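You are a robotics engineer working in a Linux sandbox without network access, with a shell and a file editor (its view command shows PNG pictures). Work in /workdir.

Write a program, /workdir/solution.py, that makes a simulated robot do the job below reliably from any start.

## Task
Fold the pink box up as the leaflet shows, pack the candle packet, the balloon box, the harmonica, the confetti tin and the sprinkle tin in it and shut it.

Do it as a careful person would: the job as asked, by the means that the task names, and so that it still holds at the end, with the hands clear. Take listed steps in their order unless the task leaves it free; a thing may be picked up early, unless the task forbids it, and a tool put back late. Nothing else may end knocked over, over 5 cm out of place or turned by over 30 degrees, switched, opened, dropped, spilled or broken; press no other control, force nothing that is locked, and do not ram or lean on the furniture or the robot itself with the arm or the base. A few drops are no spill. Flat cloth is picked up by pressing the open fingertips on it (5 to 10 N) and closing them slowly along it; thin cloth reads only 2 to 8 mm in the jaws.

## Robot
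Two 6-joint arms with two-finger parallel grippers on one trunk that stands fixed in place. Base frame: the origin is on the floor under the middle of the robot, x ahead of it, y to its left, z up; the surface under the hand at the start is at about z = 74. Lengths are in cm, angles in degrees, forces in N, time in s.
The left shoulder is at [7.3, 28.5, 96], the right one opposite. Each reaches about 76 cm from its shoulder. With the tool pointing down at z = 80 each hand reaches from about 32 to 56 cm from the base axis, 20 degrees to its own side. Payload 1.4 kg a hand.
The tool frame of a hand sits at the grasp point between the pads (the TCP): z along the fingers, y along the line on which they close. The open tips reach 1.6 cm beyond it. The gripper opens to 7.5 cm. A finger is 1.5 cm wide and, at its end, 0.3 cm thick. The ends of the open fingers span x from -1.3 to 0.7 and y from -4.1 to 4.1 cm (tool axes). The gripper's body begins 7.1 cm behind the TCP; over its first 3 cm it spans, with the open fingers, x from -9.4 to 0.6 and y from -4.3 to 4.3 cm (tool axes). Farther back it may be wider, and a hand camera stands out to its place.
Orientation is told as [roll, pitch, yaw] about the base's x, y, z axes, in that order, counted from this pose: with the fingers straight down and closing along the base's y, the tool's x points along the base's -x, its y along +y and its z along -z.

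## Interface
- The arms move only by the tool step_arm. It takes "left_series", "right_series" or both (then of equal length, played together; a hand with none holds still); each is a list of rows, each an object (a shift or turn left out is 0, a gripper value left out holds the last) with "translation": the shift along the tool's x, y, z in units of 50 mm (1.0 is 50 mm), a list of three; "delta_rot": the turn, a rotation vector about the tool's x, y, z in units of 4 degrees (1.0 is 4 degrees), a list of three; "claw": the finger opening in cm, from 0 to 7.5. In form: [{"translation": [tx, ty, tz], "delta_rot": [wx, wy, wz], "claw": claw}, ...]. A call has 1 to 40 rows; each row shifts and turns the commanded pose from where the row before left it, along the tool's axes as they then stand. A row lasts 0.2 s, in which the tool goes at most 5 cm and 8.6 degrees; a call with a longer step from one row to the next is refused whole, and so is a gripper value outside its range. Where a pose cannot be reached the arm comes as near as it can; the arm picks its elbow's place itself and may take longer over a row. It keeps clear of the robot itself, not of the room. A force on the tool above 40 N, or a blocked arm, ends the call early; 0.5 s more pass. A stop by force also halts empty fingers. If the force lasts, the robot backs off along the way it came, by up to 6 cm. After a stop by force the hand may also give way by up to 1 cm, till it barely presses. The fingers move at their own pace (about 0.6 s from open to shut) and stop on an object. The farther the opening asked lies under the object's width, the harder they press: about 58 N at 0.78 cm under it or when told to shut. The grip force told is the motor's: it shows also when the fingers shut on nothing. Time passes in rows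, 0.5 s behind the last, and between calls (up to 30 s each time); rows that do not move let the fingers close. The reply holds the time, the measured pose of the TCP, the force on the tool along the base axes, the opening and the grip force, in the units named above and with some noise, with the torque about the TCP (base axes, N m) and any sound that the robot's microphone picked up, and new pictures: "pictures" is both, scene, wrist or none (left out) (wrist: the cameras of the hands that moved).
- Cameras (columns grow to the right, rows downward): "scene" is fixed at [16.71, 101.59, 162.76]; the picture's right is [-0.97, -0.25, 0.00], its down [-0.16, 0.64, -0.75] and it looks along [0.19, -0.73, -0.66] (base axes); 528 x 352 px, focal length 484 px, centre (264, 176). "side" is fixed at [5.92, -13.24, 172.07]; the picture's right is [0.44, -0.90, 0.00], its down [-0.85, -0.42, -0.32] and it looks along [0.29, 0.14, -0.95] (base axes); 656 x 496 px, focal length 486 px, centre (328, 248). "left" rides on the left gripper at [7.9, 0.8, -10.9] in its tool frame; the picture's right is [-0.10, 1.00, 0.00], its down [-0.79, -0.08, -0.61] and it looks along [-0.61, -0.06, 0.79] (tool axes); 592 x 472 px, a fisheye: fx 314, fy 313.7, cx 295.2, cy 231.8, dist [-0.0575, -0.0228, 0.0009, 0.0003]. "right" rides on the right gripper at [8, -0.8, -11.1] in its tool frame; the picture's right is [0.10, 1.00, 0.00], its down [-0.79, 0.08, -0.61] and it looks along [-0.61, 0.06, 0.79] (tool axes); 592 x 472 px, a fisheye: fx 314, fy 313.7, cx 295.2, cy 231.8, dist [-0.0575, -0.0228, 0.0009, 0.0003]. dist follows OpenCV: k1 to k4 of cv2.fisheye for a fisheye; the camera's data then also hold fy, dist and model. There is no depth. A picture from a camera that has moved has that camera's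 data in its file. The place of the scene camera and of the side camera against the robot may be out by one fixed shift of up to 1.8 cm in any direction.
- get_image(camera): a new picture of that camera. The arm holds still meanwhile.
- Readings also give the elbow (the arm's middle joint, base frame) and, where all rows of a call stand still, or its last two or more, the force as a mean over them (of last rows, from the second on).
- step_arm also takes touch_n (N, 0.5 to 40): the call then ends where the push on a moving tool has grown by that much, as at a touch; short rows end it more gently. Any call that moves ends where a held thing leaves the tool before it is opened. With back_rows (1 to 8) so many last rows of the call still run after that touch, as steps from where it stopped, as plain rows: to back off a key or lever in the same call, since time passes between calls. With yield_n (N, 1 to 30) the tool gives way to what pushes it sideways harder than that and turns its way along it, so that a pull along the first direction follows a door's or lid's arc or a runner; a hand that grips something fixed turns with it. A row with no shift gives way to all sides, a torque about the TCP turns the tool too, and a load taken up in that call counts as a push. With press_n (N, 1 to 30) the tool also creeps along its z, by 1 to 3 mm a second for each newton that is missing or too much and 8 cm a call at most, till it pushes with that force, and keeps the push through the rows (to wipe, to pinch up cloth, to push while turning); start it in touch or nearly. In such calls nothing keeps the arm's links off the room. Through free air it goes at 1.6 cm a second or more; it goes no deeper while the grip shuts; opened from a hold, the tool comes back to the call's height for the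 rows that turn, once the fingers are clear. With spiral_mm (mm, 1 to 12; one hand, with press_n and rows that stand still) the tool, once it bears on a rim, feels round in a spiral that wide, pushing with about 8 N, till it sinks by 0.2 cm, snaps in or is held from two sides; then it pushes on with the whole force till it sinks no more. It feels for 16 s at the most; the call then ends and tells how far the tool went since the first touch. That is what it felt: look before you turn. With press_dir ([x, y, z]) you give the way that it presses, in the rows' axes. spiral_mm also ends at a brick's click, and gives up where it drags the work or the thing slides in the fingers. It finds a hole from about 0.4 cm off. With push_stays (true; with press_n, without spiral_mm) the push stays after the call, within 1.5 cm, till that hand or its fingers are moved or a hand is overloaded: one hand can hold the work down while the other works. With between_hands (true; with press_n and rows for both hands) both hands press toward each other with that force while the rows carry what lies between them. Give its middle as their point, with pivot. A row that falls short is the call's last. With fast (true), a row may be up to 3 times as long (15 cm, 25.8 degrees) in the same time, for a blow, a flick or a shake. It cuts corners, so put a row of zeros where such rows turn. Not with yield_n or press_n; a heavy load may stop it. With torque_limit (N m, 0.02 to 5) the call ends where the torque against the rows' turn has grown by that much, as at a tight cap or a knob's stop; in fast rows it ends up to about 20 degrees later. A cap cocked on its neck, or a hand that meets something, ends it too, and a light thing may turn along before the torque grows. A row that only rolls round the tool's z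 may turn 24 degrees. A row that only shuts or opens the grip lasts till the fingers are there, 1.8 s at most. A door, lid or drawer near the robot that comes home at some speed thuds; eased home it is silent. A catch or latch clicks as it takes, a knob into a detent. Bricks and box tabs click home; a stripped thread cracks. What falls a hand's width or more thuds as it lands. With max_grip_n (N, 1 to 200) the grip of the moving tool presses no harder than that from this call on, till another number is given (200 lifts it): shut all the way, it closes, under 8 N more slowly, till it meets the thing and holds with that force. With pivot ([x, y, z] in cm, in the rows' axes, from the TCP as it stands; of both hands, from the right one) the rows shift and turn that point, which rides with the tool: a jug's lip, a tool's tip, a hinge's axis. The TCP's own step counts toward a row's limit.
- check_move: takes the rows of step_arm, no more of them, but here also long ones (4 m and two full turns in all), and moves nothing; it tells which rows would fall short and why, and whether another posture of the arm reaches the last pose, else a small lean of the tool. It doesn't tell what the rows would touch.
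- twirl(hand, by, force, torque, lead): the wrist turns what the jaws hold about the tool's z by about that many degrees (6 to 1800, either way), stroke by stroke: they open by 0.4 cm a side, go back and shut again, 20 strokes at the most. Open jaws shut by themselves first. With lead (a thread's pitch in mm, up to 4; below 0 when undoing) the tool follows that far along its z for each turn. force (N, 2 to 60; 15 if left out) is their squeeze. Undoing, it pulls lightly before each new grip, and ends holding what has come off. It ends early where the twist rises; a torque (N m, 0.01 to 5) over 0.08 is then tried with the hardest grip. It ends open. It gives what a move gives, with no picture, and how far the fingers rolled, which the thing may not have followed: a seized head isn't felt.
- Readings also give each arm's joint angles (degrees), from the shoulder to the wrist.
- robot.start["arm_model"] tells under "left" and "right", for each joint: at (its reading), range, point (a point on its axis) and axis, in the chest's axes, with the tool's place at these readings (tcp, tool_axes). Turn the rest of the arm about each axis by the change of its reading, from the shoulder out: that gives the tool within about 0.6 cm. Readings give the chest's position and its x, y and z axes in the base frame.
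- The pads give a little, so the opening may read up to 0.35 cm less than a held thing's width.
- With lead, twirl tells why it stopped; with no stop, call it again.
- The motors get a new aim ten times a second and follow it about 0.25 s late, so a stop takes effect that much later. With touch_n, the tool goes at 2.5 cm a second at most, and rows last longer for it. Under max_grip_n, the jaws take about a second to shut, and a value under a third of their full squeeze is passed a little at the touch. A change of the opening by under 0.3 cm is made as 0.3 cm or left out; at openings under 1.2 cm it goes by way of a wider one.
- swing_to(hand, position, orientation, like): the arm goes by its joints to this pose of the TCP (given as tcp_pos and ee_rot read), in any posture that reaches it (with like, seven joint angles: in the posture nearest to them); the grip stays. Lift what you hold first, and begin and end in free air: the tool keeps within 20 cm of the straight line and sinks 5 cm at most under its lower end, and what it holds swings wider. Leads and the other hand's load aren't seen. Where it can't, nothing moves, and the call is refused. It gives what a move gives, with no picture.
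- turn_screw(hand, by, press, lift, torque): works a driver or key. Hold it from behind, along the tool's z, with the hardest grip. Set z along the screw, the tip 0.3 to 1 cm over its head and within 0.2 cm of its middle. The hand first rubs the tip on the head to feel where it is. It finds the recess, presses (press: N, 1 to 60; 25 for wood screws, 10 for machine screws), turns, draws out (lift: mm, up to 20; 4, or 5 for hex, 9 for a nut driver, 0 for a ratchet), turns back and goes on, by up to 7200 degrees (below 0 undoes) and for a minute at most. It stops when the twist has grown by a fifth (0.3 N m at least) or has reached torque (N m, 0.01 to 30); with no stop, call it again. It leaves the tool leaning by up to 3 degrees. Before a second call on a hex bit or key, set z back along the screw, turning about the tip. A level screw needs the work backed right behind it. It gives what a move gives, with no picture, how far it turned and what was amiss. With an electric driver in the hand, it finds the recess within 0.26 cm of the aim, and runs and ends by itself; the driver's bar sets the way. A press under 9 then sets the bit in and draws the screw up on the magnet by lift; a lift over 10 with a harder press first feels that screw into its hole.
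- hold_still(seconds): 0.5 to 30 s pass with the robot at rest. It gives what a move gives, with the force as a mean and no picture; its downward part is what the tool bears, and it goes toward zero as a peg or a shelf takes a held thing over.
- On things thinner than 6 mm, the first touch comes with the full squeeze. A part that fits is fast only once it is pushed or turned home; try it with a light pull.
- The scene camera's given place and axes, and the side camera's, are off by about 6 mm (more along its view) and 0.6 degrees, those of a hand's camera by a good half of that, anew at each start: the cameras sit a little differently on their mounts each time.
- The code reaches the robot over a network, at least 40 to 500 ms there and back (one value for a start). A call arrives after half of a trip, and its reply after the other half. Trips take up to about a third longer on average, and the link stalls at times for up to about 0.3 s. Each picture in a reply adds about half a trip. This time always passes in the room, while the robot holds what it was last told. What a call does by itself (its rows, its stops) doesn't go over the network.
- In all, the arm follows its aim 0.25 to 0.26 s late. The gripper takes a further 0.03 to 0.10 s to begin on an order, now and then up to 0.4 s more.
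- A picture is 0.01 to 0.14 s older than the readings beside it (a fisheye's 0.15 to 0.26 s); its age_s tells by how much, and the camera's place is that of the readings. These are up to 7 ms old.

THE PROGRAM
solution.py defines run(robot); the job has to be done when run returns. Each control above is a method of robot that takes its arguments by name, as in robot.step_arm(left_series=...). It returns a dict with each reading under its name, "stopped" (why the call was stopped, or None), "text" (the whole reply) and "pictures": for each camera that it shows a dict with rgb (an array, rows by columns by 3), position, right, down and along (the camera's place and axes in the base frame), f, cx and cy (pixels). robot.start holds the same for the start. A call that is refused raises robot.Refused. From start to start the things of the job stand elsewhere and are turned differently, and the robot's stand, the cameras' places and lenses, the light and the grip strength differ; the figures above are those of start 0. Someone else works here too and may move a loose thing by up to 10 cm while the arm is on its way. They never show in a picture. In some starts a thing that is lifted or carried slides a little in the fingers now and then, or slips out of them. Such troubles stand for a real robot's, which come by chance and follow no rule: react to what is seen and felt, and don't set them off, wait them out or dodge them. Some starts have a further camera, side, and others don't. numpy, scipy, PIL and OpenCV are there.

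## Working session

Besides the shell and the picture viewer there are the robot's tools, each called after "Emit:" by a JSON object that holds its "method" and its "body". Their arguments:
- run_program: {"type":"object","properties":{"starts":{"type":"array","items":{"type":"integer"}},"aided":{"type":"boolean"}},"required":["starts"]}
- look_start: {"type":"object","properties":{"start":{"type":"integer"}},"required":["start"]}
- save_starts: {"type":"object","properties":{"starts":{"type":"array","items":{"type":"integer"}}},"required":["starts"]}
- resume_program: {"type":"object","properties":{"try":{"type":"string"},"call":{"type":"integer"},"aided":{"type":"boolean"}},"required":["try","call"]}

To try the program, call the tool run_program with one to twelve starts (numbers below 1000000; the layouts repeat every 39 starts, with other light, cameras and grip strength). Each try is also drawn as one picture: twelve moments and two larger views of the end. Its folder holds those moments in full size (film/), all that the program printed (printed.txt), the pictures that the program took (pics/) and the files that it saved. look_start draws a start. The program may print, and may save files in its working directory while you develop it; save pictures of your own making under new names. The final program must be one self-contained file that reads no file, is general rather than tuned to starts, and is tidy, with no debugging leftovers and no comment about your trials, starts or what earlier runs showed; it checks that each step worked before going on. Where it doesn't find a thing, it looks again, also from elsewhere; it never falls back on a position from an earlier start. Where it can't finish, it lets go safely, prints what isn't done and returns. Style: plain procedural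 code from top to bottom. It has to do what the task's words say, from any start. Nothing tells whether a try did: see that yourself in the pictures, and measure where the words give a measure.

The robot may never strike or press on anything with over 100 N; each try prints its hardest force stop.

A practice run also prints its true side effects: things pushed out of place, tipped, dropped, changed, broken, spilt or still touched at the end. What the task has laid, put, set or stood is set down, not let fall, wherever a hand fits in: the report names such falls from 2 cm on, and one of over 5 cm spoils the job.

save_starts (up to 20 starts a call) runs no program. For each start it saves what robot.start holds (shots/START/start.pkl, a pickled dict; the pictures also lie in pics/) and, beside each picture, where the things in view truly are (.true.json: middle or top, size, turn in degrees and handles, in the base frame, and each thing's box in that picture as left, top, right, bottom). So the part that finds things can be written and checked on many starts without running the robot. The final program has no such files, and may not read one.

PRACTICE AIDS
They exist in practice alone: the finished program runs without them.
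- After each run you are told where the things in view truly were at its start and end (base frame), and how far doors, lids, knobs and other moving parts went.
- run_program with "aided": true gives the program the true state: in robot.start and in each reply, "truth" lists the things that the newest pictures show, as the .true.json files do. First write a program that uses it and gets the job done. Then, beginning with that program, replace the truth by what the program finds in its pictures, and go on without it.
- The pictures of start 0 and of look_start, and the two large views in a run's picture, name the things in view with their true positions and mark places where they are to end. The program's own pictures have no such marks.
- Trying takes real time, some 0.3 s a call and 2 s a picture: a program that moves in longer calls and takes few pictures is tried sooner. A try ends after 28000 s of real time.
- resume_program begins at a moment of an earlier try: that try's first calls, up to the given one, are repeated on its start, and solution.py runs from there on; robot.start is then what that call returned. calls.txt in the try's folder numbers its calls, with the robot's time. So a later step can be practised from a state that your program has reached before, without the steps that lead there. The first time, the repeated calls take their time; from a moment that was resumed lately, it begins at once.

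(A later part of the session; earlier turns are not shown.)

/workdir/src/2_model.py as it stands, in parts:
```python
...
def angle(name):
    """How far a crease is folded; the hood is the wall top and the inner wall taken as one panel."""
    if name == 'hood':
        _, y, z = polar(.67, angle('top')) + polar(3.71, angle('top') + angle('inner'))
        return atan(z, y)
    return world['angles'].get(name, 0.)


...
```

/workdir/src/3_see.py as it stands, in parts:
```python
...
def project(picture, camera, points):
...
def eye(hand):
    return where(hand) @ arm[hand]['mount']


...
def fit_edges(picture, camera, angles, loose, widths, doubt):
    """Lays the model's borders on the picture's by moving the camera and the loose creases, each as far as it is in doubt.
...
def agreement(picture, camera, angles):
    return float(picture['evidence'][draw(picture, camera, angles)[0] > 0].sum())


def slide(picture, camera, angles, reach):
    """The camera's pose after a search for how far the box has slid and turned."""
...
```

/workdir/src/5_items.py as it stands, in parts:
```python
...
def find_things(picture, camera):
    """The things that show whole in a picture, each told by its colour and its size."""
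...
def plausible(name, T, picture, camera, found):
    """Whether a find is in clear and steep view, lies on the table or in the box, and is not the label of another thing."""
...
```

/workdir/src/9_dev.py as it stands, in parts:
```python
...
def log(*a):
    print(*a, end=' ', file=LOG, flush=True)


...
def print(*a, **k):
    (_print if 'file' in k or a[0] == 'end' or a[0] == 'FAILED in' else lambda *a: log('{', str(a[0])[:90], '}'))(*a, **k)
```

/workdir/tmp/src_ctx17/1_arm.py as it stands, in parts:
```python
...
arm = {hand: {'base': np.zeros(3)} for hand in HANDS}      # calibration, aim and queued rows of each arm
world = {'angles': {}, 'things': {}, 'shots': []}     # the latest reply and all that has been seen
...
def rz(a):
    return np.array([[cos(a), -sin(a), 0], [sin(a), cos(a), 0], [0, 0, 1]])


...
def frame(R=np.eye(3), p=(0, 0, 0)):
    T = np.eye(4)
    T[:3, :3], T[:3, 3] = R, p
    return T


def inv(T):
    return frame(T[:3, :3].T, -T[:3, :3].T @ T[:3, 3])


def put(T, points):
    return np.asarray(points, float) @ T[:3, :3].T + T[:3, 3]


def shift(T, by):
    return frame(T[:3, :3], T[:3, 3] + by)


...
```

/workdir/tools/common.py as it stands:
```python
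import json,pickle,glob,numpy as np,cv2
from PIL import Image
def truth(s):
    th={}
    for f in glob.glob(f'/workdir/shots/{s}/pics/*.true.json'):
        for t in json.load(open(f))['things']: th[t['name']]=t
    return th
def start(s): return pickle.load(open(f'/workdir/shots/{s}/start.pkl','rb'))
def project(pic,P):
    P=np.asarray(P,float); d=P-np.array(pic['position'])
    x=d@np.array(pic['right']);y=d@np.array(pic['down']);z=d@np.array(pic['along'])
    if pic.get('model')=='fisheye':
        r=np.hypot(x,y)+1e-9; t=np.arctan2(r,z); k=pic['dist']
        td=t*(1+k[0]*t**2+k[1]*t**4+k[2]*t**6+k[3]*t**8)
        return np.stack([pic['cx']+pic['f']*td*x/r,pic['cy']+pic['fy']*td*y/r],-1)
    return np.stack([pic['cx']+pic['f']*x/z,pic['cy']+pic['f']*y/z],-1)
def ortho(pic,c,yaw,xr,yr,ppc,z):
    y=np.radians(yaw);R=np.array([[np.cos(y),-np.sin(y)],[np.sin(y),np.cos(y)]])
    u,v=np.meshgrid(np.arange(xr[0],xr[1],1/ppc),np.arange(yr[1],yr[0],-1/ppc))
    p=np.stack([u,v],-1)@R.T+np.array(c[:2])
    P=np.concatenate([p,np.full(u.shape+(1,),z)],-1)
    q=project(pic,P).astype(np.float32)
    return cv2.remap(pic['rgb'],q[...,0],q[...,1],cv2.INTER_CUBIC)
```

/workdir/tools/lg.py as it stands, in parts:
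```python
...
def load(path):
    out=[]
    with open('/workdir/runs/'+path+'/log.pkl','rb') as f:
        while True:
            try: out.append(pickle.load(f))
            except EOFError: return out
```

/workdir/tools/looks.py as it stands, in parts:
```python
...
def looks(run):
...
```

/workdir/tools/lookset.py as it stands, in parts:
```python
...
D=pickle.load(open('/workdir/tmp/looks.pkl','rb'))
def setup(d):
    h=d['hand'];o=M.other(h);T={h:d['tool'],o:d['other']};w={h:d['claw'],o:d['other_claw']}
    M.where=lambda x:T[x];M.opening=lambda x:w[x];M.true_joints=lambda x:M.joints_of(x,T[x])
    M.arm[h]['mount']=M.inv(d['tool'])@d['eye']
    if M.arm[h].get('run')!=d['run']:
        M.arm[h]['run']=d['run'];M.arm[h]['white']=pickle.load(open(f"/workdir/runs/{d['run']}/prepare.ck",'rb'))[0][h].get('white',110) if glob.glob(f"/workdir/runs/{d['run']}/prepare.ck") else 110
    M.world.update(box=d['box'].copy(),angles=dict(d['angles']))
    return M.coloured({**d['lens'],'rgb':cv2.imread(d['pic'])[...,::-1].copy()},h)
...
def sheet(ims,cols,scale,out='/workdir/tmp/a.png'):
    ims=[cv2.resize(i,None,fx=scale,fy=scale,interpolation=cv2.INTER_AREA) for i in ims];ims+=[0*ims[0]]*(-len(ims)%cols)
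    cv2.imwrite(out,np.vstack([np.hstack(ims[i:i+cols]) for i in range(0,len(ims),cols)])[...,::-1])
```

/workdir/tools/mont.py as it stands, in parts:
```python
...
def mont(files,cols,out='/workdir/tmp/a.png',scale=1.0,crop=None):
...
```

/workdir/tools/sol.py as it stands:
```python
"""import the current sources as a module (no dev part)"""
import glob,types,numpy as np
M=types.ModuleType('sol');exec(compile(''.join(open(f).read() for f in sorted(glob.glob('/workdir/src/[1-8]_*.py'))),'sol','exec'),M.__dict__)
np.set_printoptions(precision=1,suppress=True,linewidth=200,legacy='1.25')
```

```bash
cd /workdir && ls runs/131_start183/pics | sed -n '1,400p' | grep -v json | tr '\n' ' ' | cut -c1-1500; echo; ls runs/131_start72/pics | grep -v json | tail -60 | tr '\n' ' '; cat tools/lg.py tools/looks.py tools/look_test.py tools/look_show.py tools/mont.py
```

```text
000_left.png 000_right.png 000_scene.png 000_side.png 004_left.png 007_left.png 011_left.png 013_left.png 016_left.png 019_left.png 022_left.png 025_left.png 029_right.png 033_right.png 036_right.png 039_right.png 042_right.png 045_right.png 049_right.png 052_right.png 054_right.png 058_left.png 060_left.png 063_left.png 067_right.png 077_right.png 081_left.png 084_left.png 092_left.png 096_left.png 099_left.png 103_left.png 107_left.png 117_left.png 119_left.png 121_left.png 125_left.png 127_left.png 129_left.png 133_left.png 136_left.png 140_left.png 143_left.png 145_left.png 149_left.png 151_left.png 153_left.png 163_left.png 167_left.png 170_left.png 173_left.png 176_left.png 179_left.png 181_left.png 183_left.png 187_left.png 190_left.png 194_left.png 197_left.png 199_left.png 204_left.png 206_left.png 214_left.png 219_left.png 221_left.png 223_left.png 233_left.png 236_left.png 239_left.png 243_left.png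 246_left.png 249_left.png 252_left.png 256_left.png 258_left.png 260_left.png 263_left.png 266_right.png 269_right.png 271_right.png 274_right.png 276_right.png 279_right.png 282_left.png 285_right.png 299_right.png 308_left.png 319_left.png 321_left.png 324_right.png 334_left.png 344_left.png 346_left.png 349_left.png 352_left.png 355_right.png 364_left.png 375_left.png 377_left.png 380_right.png 389_left.png 

451_left.png 460_left.png 463_left.png 466_left.png 469_left.png 473_left.png 476_left.png 479_left.png 482_right.png 487_left.png 494_left.png 497_left.png 504_left.png 506_left.png 512_left.png 514_left.png 517_left.png 522_left.png 525_left.png 529_right.png 531_right.png 533_right.png 536_right.png 538_right.png 541_right.png 543_right.png 547_right.png 549_right.png 556_right.png 558_right.png 561_right.png 563_right.png 566_right.png 568_right.png 571_right.png 574_right.png 581_right.png 583_right.png 586_right.png 588_right.png 591_right.png 593_right.png 596_right.png 598_right.png 606_right.png 608_right.png 611_right.png 613_right.png 616_right.png 618_right.png 621_right.png 623_right.png 630_right.png 632_right.png 635_right.png 638_right.png 641_right.png 643_right.png 646_right.png 648_right.png import pickle
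def load(path):
    out=[]
    with open('/workdir/runs/'+path+'/log.pkl','rb') as f:
        while True:
            try: out.append(pickle.load(f))
            except EOFError: return out
"""dataset of look pictures with truth"""
import sys,glob,pickle,os;sys.path.insert(0,'/workdir/tools')
from lg import load
import numpy as np,cv2
N={'sideL':'left side','sideR':'right side','front earL':'left front ear','front earR':'right front ear','back earL':'left back ear','back earR':'right back ear','front':'front wall','top':'wall top','inner':'inner wall','back':'back wall','lid':'lid','flap':'lid flap','wingL':'left lid wing','wingR':'right lid wing'}
def looks(run):
    out=[];ang={};pics=[p for p in sorted(glob.glob(f'/workdir/runs/{run}/pics/*.png'),key=lambda p:int(os.path.basename(p).split('_')[0])) if '/000_' not in p];k=-1
    for e in load(run):
        if e[0]=='call':
            k+=e[2]=='get_image'
            t={x['name'].replace('pink box ',''):x for x in e[4].get('truth') or []}
            ang.update({n:t[m]['now'] for n,m in N.items() if m in t})
        if e[0]=='look':
            d=dict(e[4]);t={x['name'].replace('pink box ',''):x for x in d['truth'] or []}
            d.update(pic=pics[k],run=run,n=e[1],hand=e[2],names=e[3],true=dict(ang),fresh={n for n,m in N.items() if m in t},tb=t.get('pink box'),things={k:v for k,v in t.items() if k not in N.values() and k!='pink box'})
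            del d['truth'];out.append(d)
    return out
if __name__=='__main__':
    D=[]
    for r in sorted(glob.glob('/workdir/runs/11[6-9]_*')+glob.glob('/workdir/runs/1[2-9]?_*')):
        r=os.path.basename(r)
        if not os.path.exists(f'/workdir/runs/{r}/log.pkl'): continue
        L=looks(r);pics=sorted(glob.glob(f'/workdir/runs/{r}/pics/*.png'))
        assert all(d['hand'] in d['pic'] for d in L),r
        D+=L
    pickle.dump(D,open('/workdir/tmp/looks.pkl','wb'))
"""look_test.py [filter expr] : run look on logged pictures, prior from truth of the previous look"""
import sys,time;sys.path.insert(0,'/workdir/tools')
from lookset import *
from multiprocessing import Pool
REF={r['i']:r['cam'] for r in pickle.load(open('/workdir/tmp/ba.pkl','rb')) if r['q']>.5}
def one(i):
    d=D[i];p=setup(d);M.take=lambda h:p;M.send=M.go=lambda *a,**k:None;M.above=lambda *a:None;M.arm[d['hand']].update(claw=0,aim=0);t=time.time()
    names=[k for k in d['names']];T=d['true'];alt=d.get('or_else',())
    if d['step']=='close_front' and 'front' in names and 'real' not in d:
        names=['front']
        if T['front']>75:
            M.world['angles'].update({'front':87,'front earL':105,'front earR':105})
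            if T['sideL']>68: M.world['angles'].update({'sideL':78,'front earL':93});names=['sideL']
            if T['sideR']>70: M.world['angles'].update({'sideR':80,'front earR':92});names=['sideR']
            if T['inner']>70: M.world['angles'].update({'sideR':88,'sideL':88,'front earL':90,'front earR':90,'front':90,'top':T['top'],'inner':T['inner']});names=[]
        if d['angles'].get('inner',0)>80: names=[]
        if names==[] or d['angles'].get('front',0)>80>T['front']: names=[];M.world['angles'].update(M.LOCKED);alt=[{'front':52,'top':38,'inner':56,'sideL':67,'sideR':67,'front earL':75,'front earR':75}]
    if names==['back','lid'] and d['step']=='raise_back' and T['back']>30: M.world['angles'].update(back=45,lid=10)
    try: M.look(d['hand'],*names,or_else=alt)
    except M.Trouble: pass
    B=tbox(d);tips=M.put(d['tool'],[0,0,1.6])
    if i in REF: B=d['eye']@M.inv(REF[i])
    e=(M.put(M.inv(M.world['box']),tips)-M.put(M.inv(B),tips))[:2] if B is not None else np.zeros(2)
    ns=[('top' if n=='hood' else n) for n in names]
    return dict(i=i,e=e,yaw=M.yaw_of(M.inv(B)@M.world['box']) if B is not None else 0,q=M.world['quality'][0]/(10+sum(M.world['quality'])),t=time.time()-t,shove=M.gap(B,d['box']) if B is not None else (0,0),
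        a={n:(M.angle(n),d['true'].get(n,0)) for n in d['fresh'] if n in ns or abs(M.angle(n)-d['true'].get(n,0))>6},box=M.world['box'],angles=M.world['angles'])
def line(r):
    d=D[r['i']];return f"{r['i']} {d['run'][:3]}/{d['run'][9:]} {d['n']} {d['hand'][0]} e={r['e'][0]:.2f},{r['e'][1]:.2f} y{r['yaw']:.1f} q{r['q']:.2f} sh{r['shove'][0]:.1f}/{r['shove'][1]:.0f} "+' '.join(f'{n}={a:.0f}/{b:.0f}' for n,(a,b) in r['a'].items() if abs(a-b)>3)
if __name__=='__main__':
    import os;exec(os.environ.get('X',''))
    I=[i for i,d in enumerate(D) if eval(sys.argv[1])]
    with Pool(2) as P:R=P.map(one,I,8)
    pickle.dump(R,open('/workdir/tmp/look_res.pkl','wb'))
    E=np.array([np.linalg.norm(r['e']) for r in R]);A=np.array([abs(a-b) for r in R for n,(a,b) in r['a'].items()])
    print(len(R),'t %.1f'%np.mean([r['t'] for r in R]),'pos mm',np.percentile(10*E,[50,90,99]),'ang',np.percentile(A,[50,90,99]),'q',np.percentile([100*r['q'] for r in R],[1,10,50]))
    bad=[r for r in R if np.linalg.norm(r['e'])>float(sys.argv[2]) or any(abs(a-b)>float(sys.argv[3]) for a,b in r['a'].values())]
    print(len(bad),'bad')
    for r in bad[:int(sys.argv[4]) if sys.argv[4:] else 25]:print(line(r))
"""look_show.py SCALE COLS idx.. : fitted borders (green fits, red misses)"""
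import sys;sys.path.insert(0,'/workdir/tools')
from lookset import *
ims=[]
for i in sys.argv[3:]:
    d=D[int(i.rstrip('tr'))];p=setup(d);M.take=lambda h:p;M.send=lambda:None;keep={}
    if i.endswith('t'): cam,ang,*_=M.fit_edges(p,M.inv(tbox(d))@d['eye'],d['true'],{},(8,4,3),(1,1,.15,.5,.5,3))
    elif i.endswith('r'):
        r={r['i']:r for r in pickle.load(open('/workdir/tmp/look_res.pkl','rb'))}[int(i[:-1])];cam,ang,*_=M.fit_edges(p,M.inv(r['box'])@d['eye'],r['angles'],{},(4,3),(1,1,.2,.6,.6,3))
    else:
        f=M.fit_edges
        def spy(*a,**k):
            r=f(*a,**k);keep['r']=r;return r
        M.fit_edges=spy;M.look(d['hand'],*d['names']);M.fit_edges=f;cam,ang=keep['r'][:2]
    im=cv2.resize((255*(p['rgb']/255)**.7).astype(np.uint8),None,fx=2,fy=2,interpolation=cv2.INTER_CUBIC)
    _,_,px,n=M.expected_edges(p,cam,ang);found,_=M.find_edges(p,cam,ang,5);e=M.misfit(p,cam,ang,found)
    for u in px:cv2.circle(im,tuple((2*u+1).astype(int)),2,(0,0,255),-1)
    for u,x,nn in zip(found[2],e,found[3]):cv2.circle(im,tuple((2*(u+x*nn)+1).astype(int)),2,(0,255,0) if abs(x)<1.5 else (255,255,0) if x>0 else (255,0,0),-1)
    cv2.putText(im,i,(5,30),0,1,(255,255,0),2);ims.append(im[:720])
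sheet(ims,int(sys.argv[2]),float(sys.argv[1]))
import sys,glob,os
from PIL import Image,ImageDraw
def mont(files,cols,out='/workdir/tmp/a.png',scale=1.0,crop=None):
    ims=[Image.open(f).convert('RGB') for f in files]
    if crop: ims=[i.crop(crop) for i in ims]
    ims=[i.resize((int(i.width*scale),int(i.height*scale)),Image.LANCZOS) for i in ims]
    w=max(i.width for i in ims);h=max(i.height for i in ims)
    W=Image.new('RGB',(w*cols,h*((len(ims)+cols-1)//cols)))
    for k,(i,f) in enumerate(zip(ims,files)):
        ImageDraw.Draw(i).text((3,3),os.path.basename(f),fill=(255,255,0));W.paste(i,(w*(k%cols),h*(k//cols)))
    W.save(out)
if __name__=='__main__':
    mont(sys.argv[3:],int(sys.argv[1]),scale=float(sys.argv[2]))
```

```bash
cd /workdir && python - <<'EOF'
import sys; sys.path.insert(0,'tools')
from looks import looks
from mont import mont
L=looks('131_start183')
a=[d for d in L if d['n'] in (263,287)]
for d in a: print(d['n'],d['pic'],d['names'],{k:round(v) for k,v in d['angles'].items()},{k:round(v) for k,v in d['true'].items()})
L2=[d for d in looks('131_start64') if d['step']=='close_front' and d['angles'].get('front',0)==87]
print(L2[0]['pic'])
mont([a[0]['pic'],L2[0]['pic'],'runs/131_start72/pics/531_right.png','runs/131_start72/pics/533_right.png'],2)
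EOF
cat tools/lookset.py
```

```text
263 /workdir/runs/131_start183/pics/308_left.png () {'sideL': 53, 'sideR': 54, 'front earL': 105, 'front earR': 105, 'top': 49, 'front': 87} {'sideL': 51, 'front earL': 105, 'front earR': 105, 'back earL': 0, 'front': 87, 'top': 49, 'inner': 3, 'back': 0, 'wingL': 0, 'lid': 0, 'sideR': 52, 'back earR': 0, 'flap': 0, 'wingR': 0}
287 /workdir/runs/131_start183/pics/334_left.png () {'sideL': 53, 'sideR': 54, 'front earL': 105, 'front earR': 105, 'top': 49, 'front': 87, 'inner': 0} {'sideL': 51, 'front earL': 102, 'front earR': 102, 'back earL': 0, 'front': 84, 'top': 51, 'inner': 3, 'back': 0, 'wingL': 0, 'lid': 0, 'sideR': 53, 'back earR': 0, 'flap': 0, 'wingR': 0}
/workdir/runs/131_start64/pics/307_left.png
"""set M up as it was at a logged look"""
import sys,pickle,glob;sys.path.insert(0,'/workdir/tools')
from sol import *
import cv2
D=pickle.load(open('/workdir/tmp/looks.pkl','rb'))
def setup(d):
    h=d['hand'];o=M.other(h);T={h:d['tool'],o:d['other']};w={h:d['claw'],o:d['other_claw']}
    M.where=lambda x:T[x];M.opening=lambda x:w[x];M.true_joints=lambda x:M.joints_of(x,T[x])
    M.arm[h]['mount']=M.inv(d['tool'])@d['eye']
    if M.arm[h].get('run')!=d['run']:
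        M.arm[h]['run']=d['run'];M.arm[h]['white']=pickle.load(open(f"/workdir/runs/{d['run']}/prepare.ck",'rb'))[0][h].get('white',110) if glob.glob(f"/workdir/runs/{d['run']}/prepare.ck") else 110
    M.world.update(box=d['box'].copy(),angles=dict(d['angles']))
    return M.coloured({**d['lens'],'rgb':cv2.imread(d['pic'])[...,::-1].copy()},h)
def tbox(d):
    b=d['tb'];return b and (np.eye(4) if d['gauge'] is None else d['gauge'])@M.frame(M.rz(b['yaw']),[*b['centre'][:2],74])
def sheet(ims,cols,scale,out='/workdir/tmp/a.png'):
    ims=[cv2.resize(i,None,fx=scale,fy=scale,interpolation=cv2.INTER_AREA) for i in ims];ims+=[0*ims[0]]*(-len(ims)%cols)
    cv2.imwrite(out,np.vstack([np.hstack(ims[i:i+cols]) for i in range(0,len(ims),cols)])[...,::-1])
```

View /workdir/tmp/a.png

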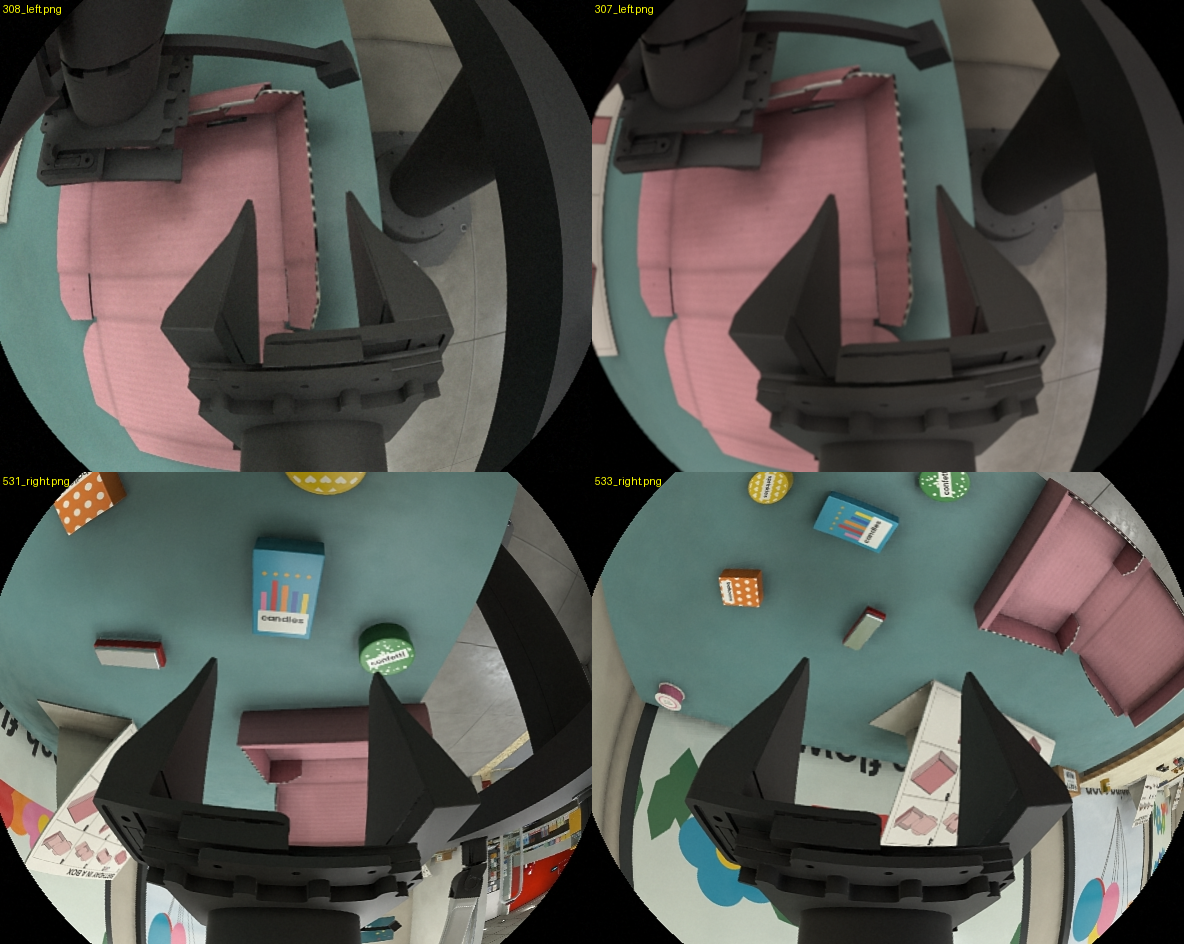

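```bash
cd /workdir && export OMP_NUM_THREADS=1 OPENBLAS_NUM_THREADS=1 && python tools/looks.py && cat > tmp/alt.py <<'EOF'
import sys; sys.path.insert(0,'/workdir/tools')
from lookset import *
from multiprocessing import Pool
def one(i):
    d=D[i];p=setup(d);cam=M.inv(d['box'])@d['eye'];o=[]
    loose={n:.3 if n in M.LOCKED and M.angle('inner')>80 else 3 for n in M.PANELS if abs(M.angle(n))>4}
    for g in [{}]+list(d['or_else']):
        a={**M.world['angles'],**g}
        c,an,_,h,m=M.fit_edges(p,M.slide(p,cam,a,3.2),a,loose,(8,5,3),M.DOUBT)
        err=max(abs(an.get(k,0)-d['true'].get(k,0)) for k in ('front','inner','lid','back'))
        o.append((h,m,M.agreement(p,c,an),err))
    return i,o
if __name__=='__main__':
    I=[i for i,d in enumerate(D) if d.get('or_else') and d['run']>='129']
    with Pool(2) as P:R=P.map(one,I,4)
    pickle.dump(R,open('tmp/alt.pkl','wb'))
    for i,o in R:
        d=D[i];good=[k for k,x in enumerate(o) if x[3]<17] or [int(np.argmin([x[3] for x in o]))];bad=[k for k in range(len(o)) if k not in good]
        if not bad: continue
        mer=[x[0]-.7*x[1] for x in o];g=max(good,key=lambda k:mer[k]);b=max(bad,key=lambda k:mer[k])
        print(d['run'][:3],d['run'][9:],d['n'],d['step'][:5],f"g{g} b{b} dm={mer[g]-mer[b]:.0f} da={o[g][2]-o[b][2]:.0f}",end=' | ')
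EOF
time python tmp/alt.py | fold -w 230
```

```text
129 101 225 close g0 b3 dm=17 da=316 | 129 101 283 close g4 b2 dm=20 da=2827 | 129 101 297 close g0 b3 dm=2 da=12 | 129 101 342 close g0 b1 dm=148 da=6843 | 129 101 349 close g0 b1 dm=149 da=7021 | 129 101 575 shut g0 b5 dm=47 da=
1355 | 129 101 622 shut g1 b3 dm=41 da=3230 | 129 105 298 close g0 b2 dm=35 da=539 | 129 105 320 close g3 b4 dm=70 da=1004 | 129 105 339 close g0 b2 dm=30 da=574 | 129 105 362 close g3 b4 dm=74 da=914 | 129 105 376 close g0 b3 dm=
22 da=513 | 129 105 395 close g3 b4 dm=13 da=316 | 129 105 414 close g0 b3 dm=27 da=547 | 129 42 252 close g0 b3 dm=34 da=503 | 129 42 308 close g0 b1 dm=137 da=6414 | 129 42 312 close g0 b1 dm=129 da=6452 | 129 42 502 shut g0 b5 
dm=45 da=1082 | 129 42 552 shut g1 b3 dm=116 da=2971 | 129 43 236 close g0 b2 dm=29 da=457 | 129 43 288 close g0 b1 dm=146 da=6380 | 129 43 292 close g0 b1 dm=134 da=6432 | 129 43 504 shut g0 b5 dm=25 da=1175 | 129 43 550 shut g1 
b3 dm=100 da=2708 | 129 44 215 close g0 b3 dm=18 da=437 | 129 44 272 close g3 b1 dm=-71 da=-729 | 129 44 285 close g4 b0 dm=-8 da=573 | 129 44 298 close g4 b0 dm=-22 da=503 | 129 45 226 close g0 b3 dm=29 da=447 | 129 45 280 close 
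g0 b1 dm=156 da=6736 | 129 45 287 close g0 b1 dm=141 da=6749 | 129 45 489 shut g0 b5 dm=47 da=1217 | 129 45 539 shut g1 b2 dm=61 da=1205 | 129 46 227 close g0 b3 dm=20 da=484 | 129 46 284 close g3 b2 dm=85 da=3220 | 129 46 298 clo
se g0 b3 dm=19 da=440 | 129 46 351 close g0 b1 dm=143 da=6263 | 129 46 358 close g0 b1 dm=125 da=6342 | 129 46 551 shut g0 b5 dm=55 da=1466 | 129 46 602 shut g1 b2 dm=25 da=1345 | 129 48 232 close g0 b3 dm=11 da=521 | 129 48 286 c
lose g1 b4 dm=77 da=1189 | 129 48 300 close g0 b3 dm=4 da=-889 | 129 48 357 close g1 b0 dm=212 da=6739 | 129 48 364 close g0 b4 dm=59 da=1423 | 129 48 378 close g0 b3 dm=-1 da=-629 | 129 48 388 close g1 b0 dm=-36 da=-691 | 129 48 
407 close g0 b3 dm=-37 da=-1286 | 129 51 229 close g0 b2 dm=19 da=498 | 129 51 285 close g0 b1 dm=145 da=6601 | 129 51 289 close g0 b1 dm=142 da=6741 | 129 51 493 shut g0 b5 dm=59 da=1179 | 129 51 542 shut g1 b2 dm=70 da=1365 | 12
9 53 207 close g0 b3 dm=21 da=362 | 129 53 261 close g0 b1 dm=158 da=6888 | 129 53 265 close g0 b1 dm=142 da=6886 | 129 53 473 shut g0 b5 dm=47 da=1171 | 129 53 527 shut g1 b2 dm=104 da=1552 | 129 88 279 close g0 b3 dm=26 da=414 |
 129 88 330 close g0 b1 dm=142 da=6601 | 129 88 334 close g0 b1 dm=141 da=6808 | 129 88 558 shut g0 b5 dm=35 da=1284 | 129 88 608 shut g1 b3 dm=87 da=3264 | 130 55 216 close g2 b3 dm=114 da=4657 | 130 55 218 close g0 b3 dm=117 da=
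702 | 130 55 240 close g0 b3 dm=33 da=468 | 130 55 288 close g0 b1 dm=149 da=6603 | 130 55 294 close g0 b1 dm=136 da=7204 | 130 55 484 shut g0 b5 dm=51 da=1174 | 130 55 534 shut g1 b2 dm=127 da=1320 | 130 56 242 close g0 b2 dm=33 
da=580 | 130 56 294 close g0 b1 dm=149 da=6798 | 130 56 301 close g0 b1 dm=130 da=7043 | 130 56 538 shut g0 b5 dm=96 da=1707 | 130 56 588 shut g1 b3 dm=114 da=2499 | 130 57 267 close g0 b3 dm=23 da=519 | 130 57 312 close g0 b1 dm=
153 da=6553 | 130 57 319 close g0 b1 dm=145 da=6620 | 130 57 526 shut g0 b5 dm=72 da=1142 | 130 57 575 shut g1 b3 dm=85 da=3306 | 130 58 224 close g0 b3 dm=35 da=531 | 130 58 274 close g0 b1 dm=145 da=6273 | 130 58 281 close g0 b1
 dm=126 da=6234 | 130 58 479 shut g0 b5 dm=35 da=1208 | 130 58 530 shut g1 b3 dm=109 da=3043 | 130 59 264 close g0 b3 dm=38 da=472 | 130 59 313 close g0 b1 dm=149 da=6683 | 130 59 317 close g0 b1 dm=135 da=6653 | 130 59 570 shut g
0 b5 dm=57 da=1066 | 130 59 617 shut g1 b3 dm=63 da=2910 | 130 60 270 close g0 b3 dm=24 da=511 | 130 60 317 close g0 b1 dm=150 da=6456 | 130 60 321 close g0 b1 dm=136 da=6548 | 130 60 508 shut g0 b5 dm=57 da=1226 | 130 60 558 shut
 g1 b2 dm=52 da=1450 | 130 61 233 close g0 b3 dm=23 da=472 | 130 61 286 close g0 b1 dm=166 da=7090 | 130 61 290 close g0 b1 dm=130 da=6714 | 130 61 483 shut g0 b5 dm=48 da=991 | 130 61 538 shut g1 b3 dm=104 da=2741 | 130 63 247 cl
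ose g0 b3 dm=18 da=480 | 130 63 292 close g0 b1 dm=154 da=6754 | 130 63 297 close g0 b1 dm=147 da=7011 | 130 63 496 shut g0 b5 dm=76 da=1609 | 130 63 548 shut g1 b3 dm=39 da=3202 | 130 83 218 close g3 b4 dm=110 da=1120 | 130 83 22
5 close g0 b4 dm=93 da=3132 | 130 83 237 close g0 b2 dm=23 da=419 | 130 83 286 close g0 b1 dm=152 da=6591 | 130 83 293 close g0 b1 dm=139 da=6809 | 130 83 480 shut g0 b5 dm=50 da=1188 | 130 83 528 shut g1 b3 dm=96 da=2865 | 130 87
 222 close g0 b2 dm=31 da=514 | 130 87 273 close g0 b1 dm=154 da=7015 | 130 87 280 close g0 b1 dm=143 da=6789 | 130 87 493 shut g0 b5 dm=65 da=1286 | 130 87 545 shut g1 b2 dm=44 da=1376 | 130 89 295 close g3 b4 dm=131 da=1195 | 13
0 89 302 close g3 b4 dm=92 da=3309 | 130 89 314 close g0 b2 dm=27 da=569 | 130 89 359 close g0 b1 dm=147 da=6618 | 130 89 363 close g0 b1 dm=143 da=7109 | 130 89 614 shut g0 b5 dm=48 da=1000 | 130 89 663 shut g1 b2 dm=59 da=1162 |
 131 183 263 close g0 b3 dm=-43 da=390 | 131 183 273 close g3 b2 dm=78 da=3094 | 131 183 275 close g0 b2 dm=18 da=355 | 131 183 287 close g0 b3 dm=-49 da=-150 | 131 183 297 close g3 b0 dm=50 da=919 | 131 183 304 close g0 b4 dm=78 
da=2945 | 131 183 316 close g0 b3 dm=-38 da=169 | 131 183 326 close g3 b0 dm=34 da=565 | 131 183 328 close g3 b2 dm=12 da=368 | 131 183 340 close g0 b2 dm=-55 da=-460 | 131 64 264 close g0 b3 dm=40 da=540 | 131 64 317 close g0 b1 
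dm=153 da=7075 | 131 64 324 close g0 b1 dm=142 da=6949 | 131 64 537 shut g0 b5 dm=53 da=1359 | 131 64 586 shut g1 b2 dm=72 da=1294 | 131 65 242 close g0 b3 dm=28 da=467 | 131 65 289 close g0 b1 dm=153 da=6672 | 131 65 296 close g0
 b1 dm=144 da=7017 | 131 65 541 shut g0 b5 dm=121 da=1211 | 131 65 586 shut g1 b2 dm=25 da=1342 | 131 67 276 close g0 b3 dm=38 da=530 | 131 67 326 close g0 b1 dm=139 da=6464 | 131 67 333 close g0 b1 dm=132 da=6533 | 131 67 531 shu
t g0 b5 dm=36 da=1124 | 131 67 580 shut g1 b2 dm=85 da=1193 | 131 68 204 close g0 b3 dm=32 da=526 | 131 68 256 close g0 b1 dm=162 da=7153 | 131 68 261 close g0 b1 dm=142 da=6932 | 131 68 456 shut g0 b5 dm=56 da=1046 | 131 68 510 s
hut g1 b3 dm=122 da=3075 | 131 70 245 close g0 b2 dm=24 da=507 | 131 70 293 close g0 b1 dm=152 da=6465 | 131 70 297 close g0 b1 dm=144 da=6711 | 131 70 572 shut g0 b5 dm=59 da=1053 | 131 70 621 shut g1 b2 dm=66 da=1378 | 131 72 26
4 close g3 b4 dm=69 da=864 | 131 72 266 close g3 b2 dm=11 da=288 | 131 72 278 close g0 b2 dm=30 da=455 | 131 72 321 close g0 b1 dm=155 da=6759 | 131 72 326 close g0 b1 dm=144 da=6729 | 131 73 235 close g0 b3 dm=16 da=304 | 131 73 
284 close g0 b1 dm=154 da=7003 | 131 73 288 close g0 b1 dm=142 da=7298 | 131 73 516 shut g0 b5 dm=44 da=1047 | 131 73 564 shut g1 b3 dm=89 da=2568 | 131 74 207 close g0 b3 dm=20 da=349 | 131 74 252 close g0 b1 dm=162 da=6757 | 131
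 74 256 close g0 b1 dm=139 da=6801 | 131 74 470 shut g0 b5 dm=77 da=1141 | 131 74 516 shut g1 b2 dm=78 da=1314 | 131 75 231 close g0 b3 dm=20 da=488 | 131 75 282 close g0 b1 dm=156 da=6841 | 131 75 286 close g0 b1 dm=144 da=7448 |
 131 75 473 shut g0 b5 dm=75 da=1487 | 131 75 526 shut g1 b2 dm=27 da=1313 | 131 76 239 close g0 b3 dm=30 da=416 | 131 76 289 close g0 b1 dm=158 da=6958 | 131 76 296 close g0 b1 dm=143 da=7097 | 131 76 507 shut g0 b5 dm=84 da=1313
 | 131 76 554 shut g1 b2 dm=84 da=1385 | 131 77 231 close g0 b3 dm=35 da=732 | 131 77 283 close g0 b1 dm=154 da=7373 | 131 77 290 close g0 b1 dm=146 da=7284 | 131 77 520 shut g0 b5 dm=86 da=1811 | 131 77 567 shut g1 b2 dm=56 da=14
34 | 
real	0m44.837s
user	1m23.211s
sys	0m0.430s
```

```bash
cd /workdir && export OMP_NUM_THREADS=1 OPENBLAS_NUM_THREADS=1 && cat > tmp/things.py <<'EOF'
"""dataset of thing pictures with truth"""
import sys,glob,pickle,os;sys.path.insert(0,'/workdir/tools')
from lg import load
out=[]
for r in sorted(glob.glob('/workdir/runs/129_*')+glob.glob('/workdir/runs/1[3-9]?_*')):
    run=os.path.basename(r)
    if not os.path.exists(r+'/log.pkl'): continue
    pics=[p for p in sorted(glob.glob(f'{r}/pics/*.png'),key=lambda p:int(os.path.basename(p).split('_')[0])) if '/000_' not in p];k=-1
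    for e in load(run):
        if e[0]=='call': k+=e[2]=='get_image'
        if e[0]=='things' and e[4]['truth']:
            d=dict(e[4]);t={x['name']:x for x in d.pop('truth')}
            d.update(pic=pics[k],run=run,n=e[1],hand=e[2],things={n:x for n,x in t.items() if 'pink' not in n});out.append(d)
pickle.dump(out,open('/workdir/tmp/things.pkl','wb'));print(len(out))
EOF
python tmp/things.py && cat > tmp/t1.py <<'EOF'
import sys; sys.path.insert(0,'/workdir/tools')
from lookset import *
T=pickle.load(open('tmp/things.pkl','rb'))
d=[d for d in T if '131_start72/pics/531' in d['pic']][0]
p=setup(d);M.world['things']={}
f=M.fit_thing
def spy(n,b,v):
    r=f(n,b,v);print(n,len(b),r[0][:2,3],round(r[1],2),M.plausible(n,r[0],p,d['eye'],{}));return r
M.fit_thing=spy
print(M.find_things(p,d['eye']).keys())
red,blue,light=np.moveaxis(p['hues'],-1,0)
m=(blue-red>.44)&(blue>.015)
im=p['rgb'].copy();im[m]=(255,0,255)
print(p['hues'][72,290],p['hues'][90,290],p['hues'][100,330],p['hues'][60,290], M.arm['right']['white'])
sheet([p['rgb'][30:230,200:400],im[30:230,200:400]],2,2)
EOF
python tmp/t1.py
```

```text
834
candle packet 675 [ 48.2 -19.5] 0.55 True
balloon box 1154 [ 59.7 -28. ] 0.56 False
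confetti tin 1140 [ 40.2 -14.2] 0.09 True
sprinkle tin 806 [11.1 14.7] 0.74 False
harmonica 2820 [11.7  6.9] 2.42 False
harmonica 2414 [ 31.4 -26.4] 1.05 False
harmonica 950 [ 60.9 -13.5] 0.27 True
harmonica 3091 [73.7  8. ] 5.35 False
dict_keys(['confetti tin', 'harmonica'])
[-0.8  0.   0.3] [-0.4  0.1  1.1] [-0.2 -0.   0.8] [-0.3 -0.1  0.4] [127.6 127.7 128.2]
```

View /workdir/tmp/a.png

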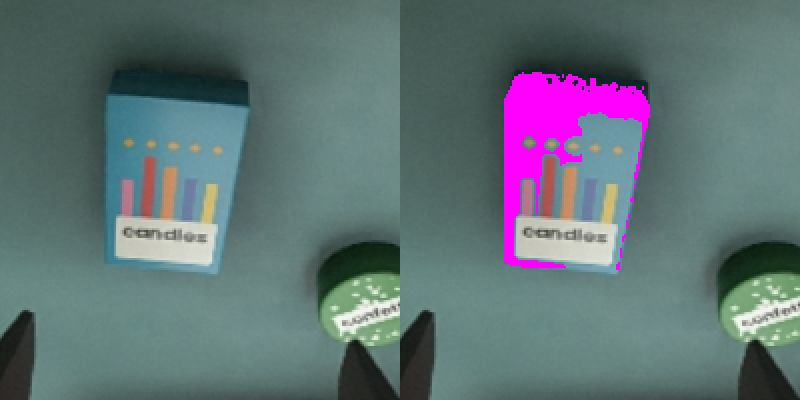

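```bash
cd /workdir && export OMP_NUM_THREADS=1 OPENBLAS_NUM_THREADS=1 && cat > tools/thing_test.py <<'EOF'
"""find_things on logged pictures; lists misses of near things and errors"""
import sys,os; sys.path.insert(0,'/workdir/tools')
from lookset import *
from multiprocessing import Pool
T=pickle.load(open('/workdir/tmp/things.pkl','rb'))
def one(i):
    d=T[i];p=setup(d);G=np.eye(4) if d['gauge'] is None else d['gauge']
    tr={n:G@M.frame(M.rz(x['yaw']),x['centre']) for n,x in d['things'].items() if n in M.THINGS}
    M.world['things']={n:M.shift(U,[0,0,-.85]) for n,U in tr.items()}
    f=M.find_things(p,d['eye']);o=[]
    for n in M.THINGS:
        near=n in tr and np.linalg.norm((tr[n]-d['tool'])[:2,3])<4 and d['claw']>7 and d['tool'][2,3]<86
        e=None if n not in f else 99 if n not in tr else np.linalg.norm((f[n]-tr[n])[:2,3])
        if n in tr or n in f: o.append((i,n,near,e))
    return o
if __name__=='__main__':
    with Pool(2) as P:R=sum(P.map(one,range(len(T)),8),[])
    for n in M.THINGS:
        r=[x for x in R if x[1]==n];nr=[x for x in r if x[2]];E=[x[3] for x in nr if x[3] is not None]
        print(n,'seen',sum(x[3] is not None for x in r),'/',len(r),'near',len(E),'/',len(nr),'mm',10*np.percentile(E,[50,90,100]))
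        print('   miss',[(x[0],T[x[0]]['run'][2:].replace('_start','/')) for x in nr if x[3] is None and '131_start72' not in T[x[0]]['run']],'wrong',[(x[0],round(x[3],1)) for x in r if x[3] and x[3]>1.6])
EOF
time python tools/thing_test.py; python - <<'EOF'
import sys; sys.path.insert(0,'/workdir/tools')
from lookset import *
T=pickle.load(open('tmp/things.pkl','rb'))
d=[d for d in T if '131_start72/pics/531' in d['pic']][0]
p=setup(d)
np.set_printoptions(precision=2)
for v,u in((95,315),(110,318),(125,317),(145,313),(163,295),(100,340),(150,330),(180,300),(60,300),(66,300)): print(v,u,p['hues'][v,u])
EOF
```

```text
candle packet seen 317 / 834 near 88 / 119 mm [ 2.4  6.  11.4]
   miss [(69, '9/43'), (100, '9/45'), (121, '9/46'), (192, '9/53'), (402, '0/60'), (459, '0/63'), (566, '1/64'), (635, '1/68'), (660, '1/70'), (800, '1/76'), (821, '1/77')] wrong [(153, 1.7), (523, 1.6)]
balloon box seen 388 / 834 near 84 / 86 mm [ 2.6  6.1 10.4]
   miss [(71, '9/43'), (102, '9/45')] wrong [(241, 1.6)]
harmonica seen 397 / 834 near 99 / 108 mm [ 3.4  7.6 11.1]
   miss [(210, '9/88'), (222, '9/88'), (300, '0/57'), (346, '0/59'), (358, '0/59'), (361, '0/59'), (368, '0/59'), (371, '0/59'), (374, '0/59')] wrong [(263, 63.8), (273, 57.2), (339, 1.8), (521, 1.9)]
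confetti tin seen 393 / 834 near 115 / 116 mm [ 3.2  6.3 11.6]
   miss [(15, '9/101')] wrong [(193, 1.7), (218, 1.7), (456, 2.0), (577, 1.8), (748, 1.7), (767, 1.6), (811, 1.6)]
sprinkle tin seen 355 / 834 near 107 / 109 mm [ 4.7 10.4 12.9]
   miss [(177, '9/51'), (389, '0/59')] wrong [(318, 1.7), (325, 2.0), (352, 2.0), (774, 1.6)]
95 315 [-0.34  0.07  1.13]
110 318 [-0.36  0.07  1.1 ]
125 317 [-0.36  0.05  0.83]
145 313 [-0.35  0.05  0.94]
163 295 [-0.31  0.06  1.2 ]
100 340 [-0.23 -0.03  0.84]
150 330 [-0.22 -0.02  0.93]
180 300 [-0.22 -0.03  1.04]
60 300 [-0.29 -0.06  0.43]
66 300 [-0.38 -0.06  0.31]
real	1m19.477s
user	2m24.994s
sys	0m7.632s
```

```bash
cd /workdir && export OMP_NUM_THREADS=1 OPENBLAS_NUM_THREADS=1 && cat > tools/thing_show.py <<'EOF'
"""thing_show.py name:idx ... : crops round the true place, with the fits tried"""
import sys; sys.path.insert(0,'/workdir/tools')
from lookset import *
T=pickle.load(open('/workdir/tmp/things.pkl','rb'));ims=[]
f=M.fit_thing
for a in sys.argv[1:]:
    k,i=a.split(':');d=T[int(i)];name=[n for n in M.THINGS if n.startswith(k)][0];p=setup(d);G=np.eye(4) if d['gauge'] is None else d['gauge']
    tr={n:G@M.frame(M.rz(x['yaw']),x['centre']) for n,x in d['things'].items() if n in M.THINGS};M.world['things']={n:M.shift(U,[0,0,-.85]) for n,U in tr.items()};o=[]
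    def spy(n,b,v):
        r=f(n,b,v)
        if n==name and np.linalg.norm((r[0]-tr[name])[:2,3])<4:o.append(f'{r[1]:.2f}{"" if M.plausible(n,r[0],p,d["eye"],{}) else "X"}')
        return r
    M.fit_thing=spy;F=M.find_things(p,d['eye'])
    u,v=M.project(p,d['eye'],(F[name] if name in F else tr[name])[:3,3]).astype(int)
    im=np.pad(p['rgb'],((120,120),(120,120),(0,0)))[v:v+240,u:u+240].copy()
    cv2.putText(im,a+' '+d['step'][:5]+' '+' '.join(o),(2,14),0,.5,(255,255,0),1);ims.append(im)
sheet(ims,6,1)
EOF
python tools/thing_show.py c:69 c:100 c:121 c:192 c:402 c:459 c:566 c:635 c:660 c:800 c:821 b:71 b:102 h:210 h:222 h:300 h:346 h:358 h:371 h:263 h:273 co:15 s:177 s:389
```

```text
(no output)
```

View /workdir/tmp/a.png

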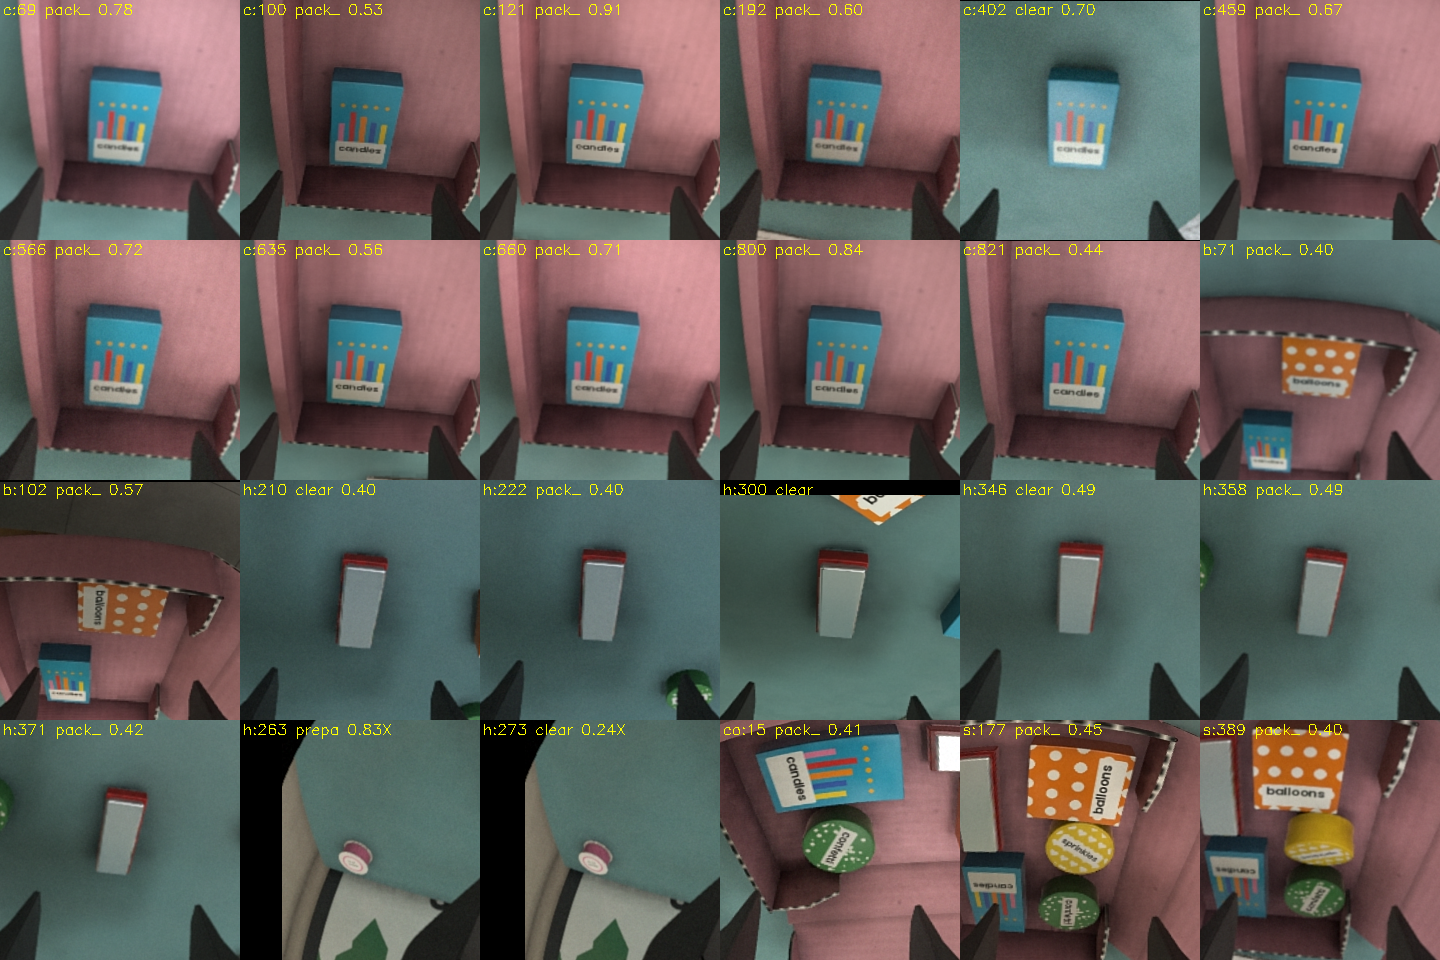

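```bash
cd /workdir && export OMP_NUM_THREADS=1 OPENBLAS_NUM_THREADS=1 && python - <<'EOF'
import sys; sys.path.insert(0,'/workdir/tools')
from lookset import *
import common
np.set_printoptions(precision=2)
S=[];ys=[]
for s in range(39):
    t=common.truth(s)
    for n,x in t.items():
        if 'spool' in n: S.append((s,*np.round(x['centre'][:2])));sz=x.get('size')
        if n in M.THINGS: ys.append(x['centre'][1])
print(sz,S,min(ys), set(n for s in range(39) for n in common.truth(s) if 'pink' not in n))
T=pickle.load(open('tmp/things.pkl','rb'))
for i in (263,273):
    d=T[i];p=setup(d);M.world['things']={};print(M.find_things(p,d['eye'])['harmonica'][:3,3])
ims=[]
for i in (210,222,300,346,358,371,220,290,500,600):
    d=T[i]
    if 'harmonica' not in d['things']: continue
    p=setup(d);G=d['gauge'];x=d['things']['harmonica'];U=G@M.frame(M.rz(x['yaw']),x['centre'])
    pts=M.put(U,[(a,0,.85) for a in(-2.6,0,2.6)]+[(0,4,-.85)])
    px=M.project(p,d['eye'],pts).astype(int)
    print(i,[tuple(np.round(p['hues'][min(max(v,0),471),min(max(u,0),591)],2)) for u,v in px])
EOF
```

```text
Traceback (most recent call last):
  File "<stdin>", line 11, in <module>
NameError: name 'sz' is not defined. Did you mean: 's'?
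```

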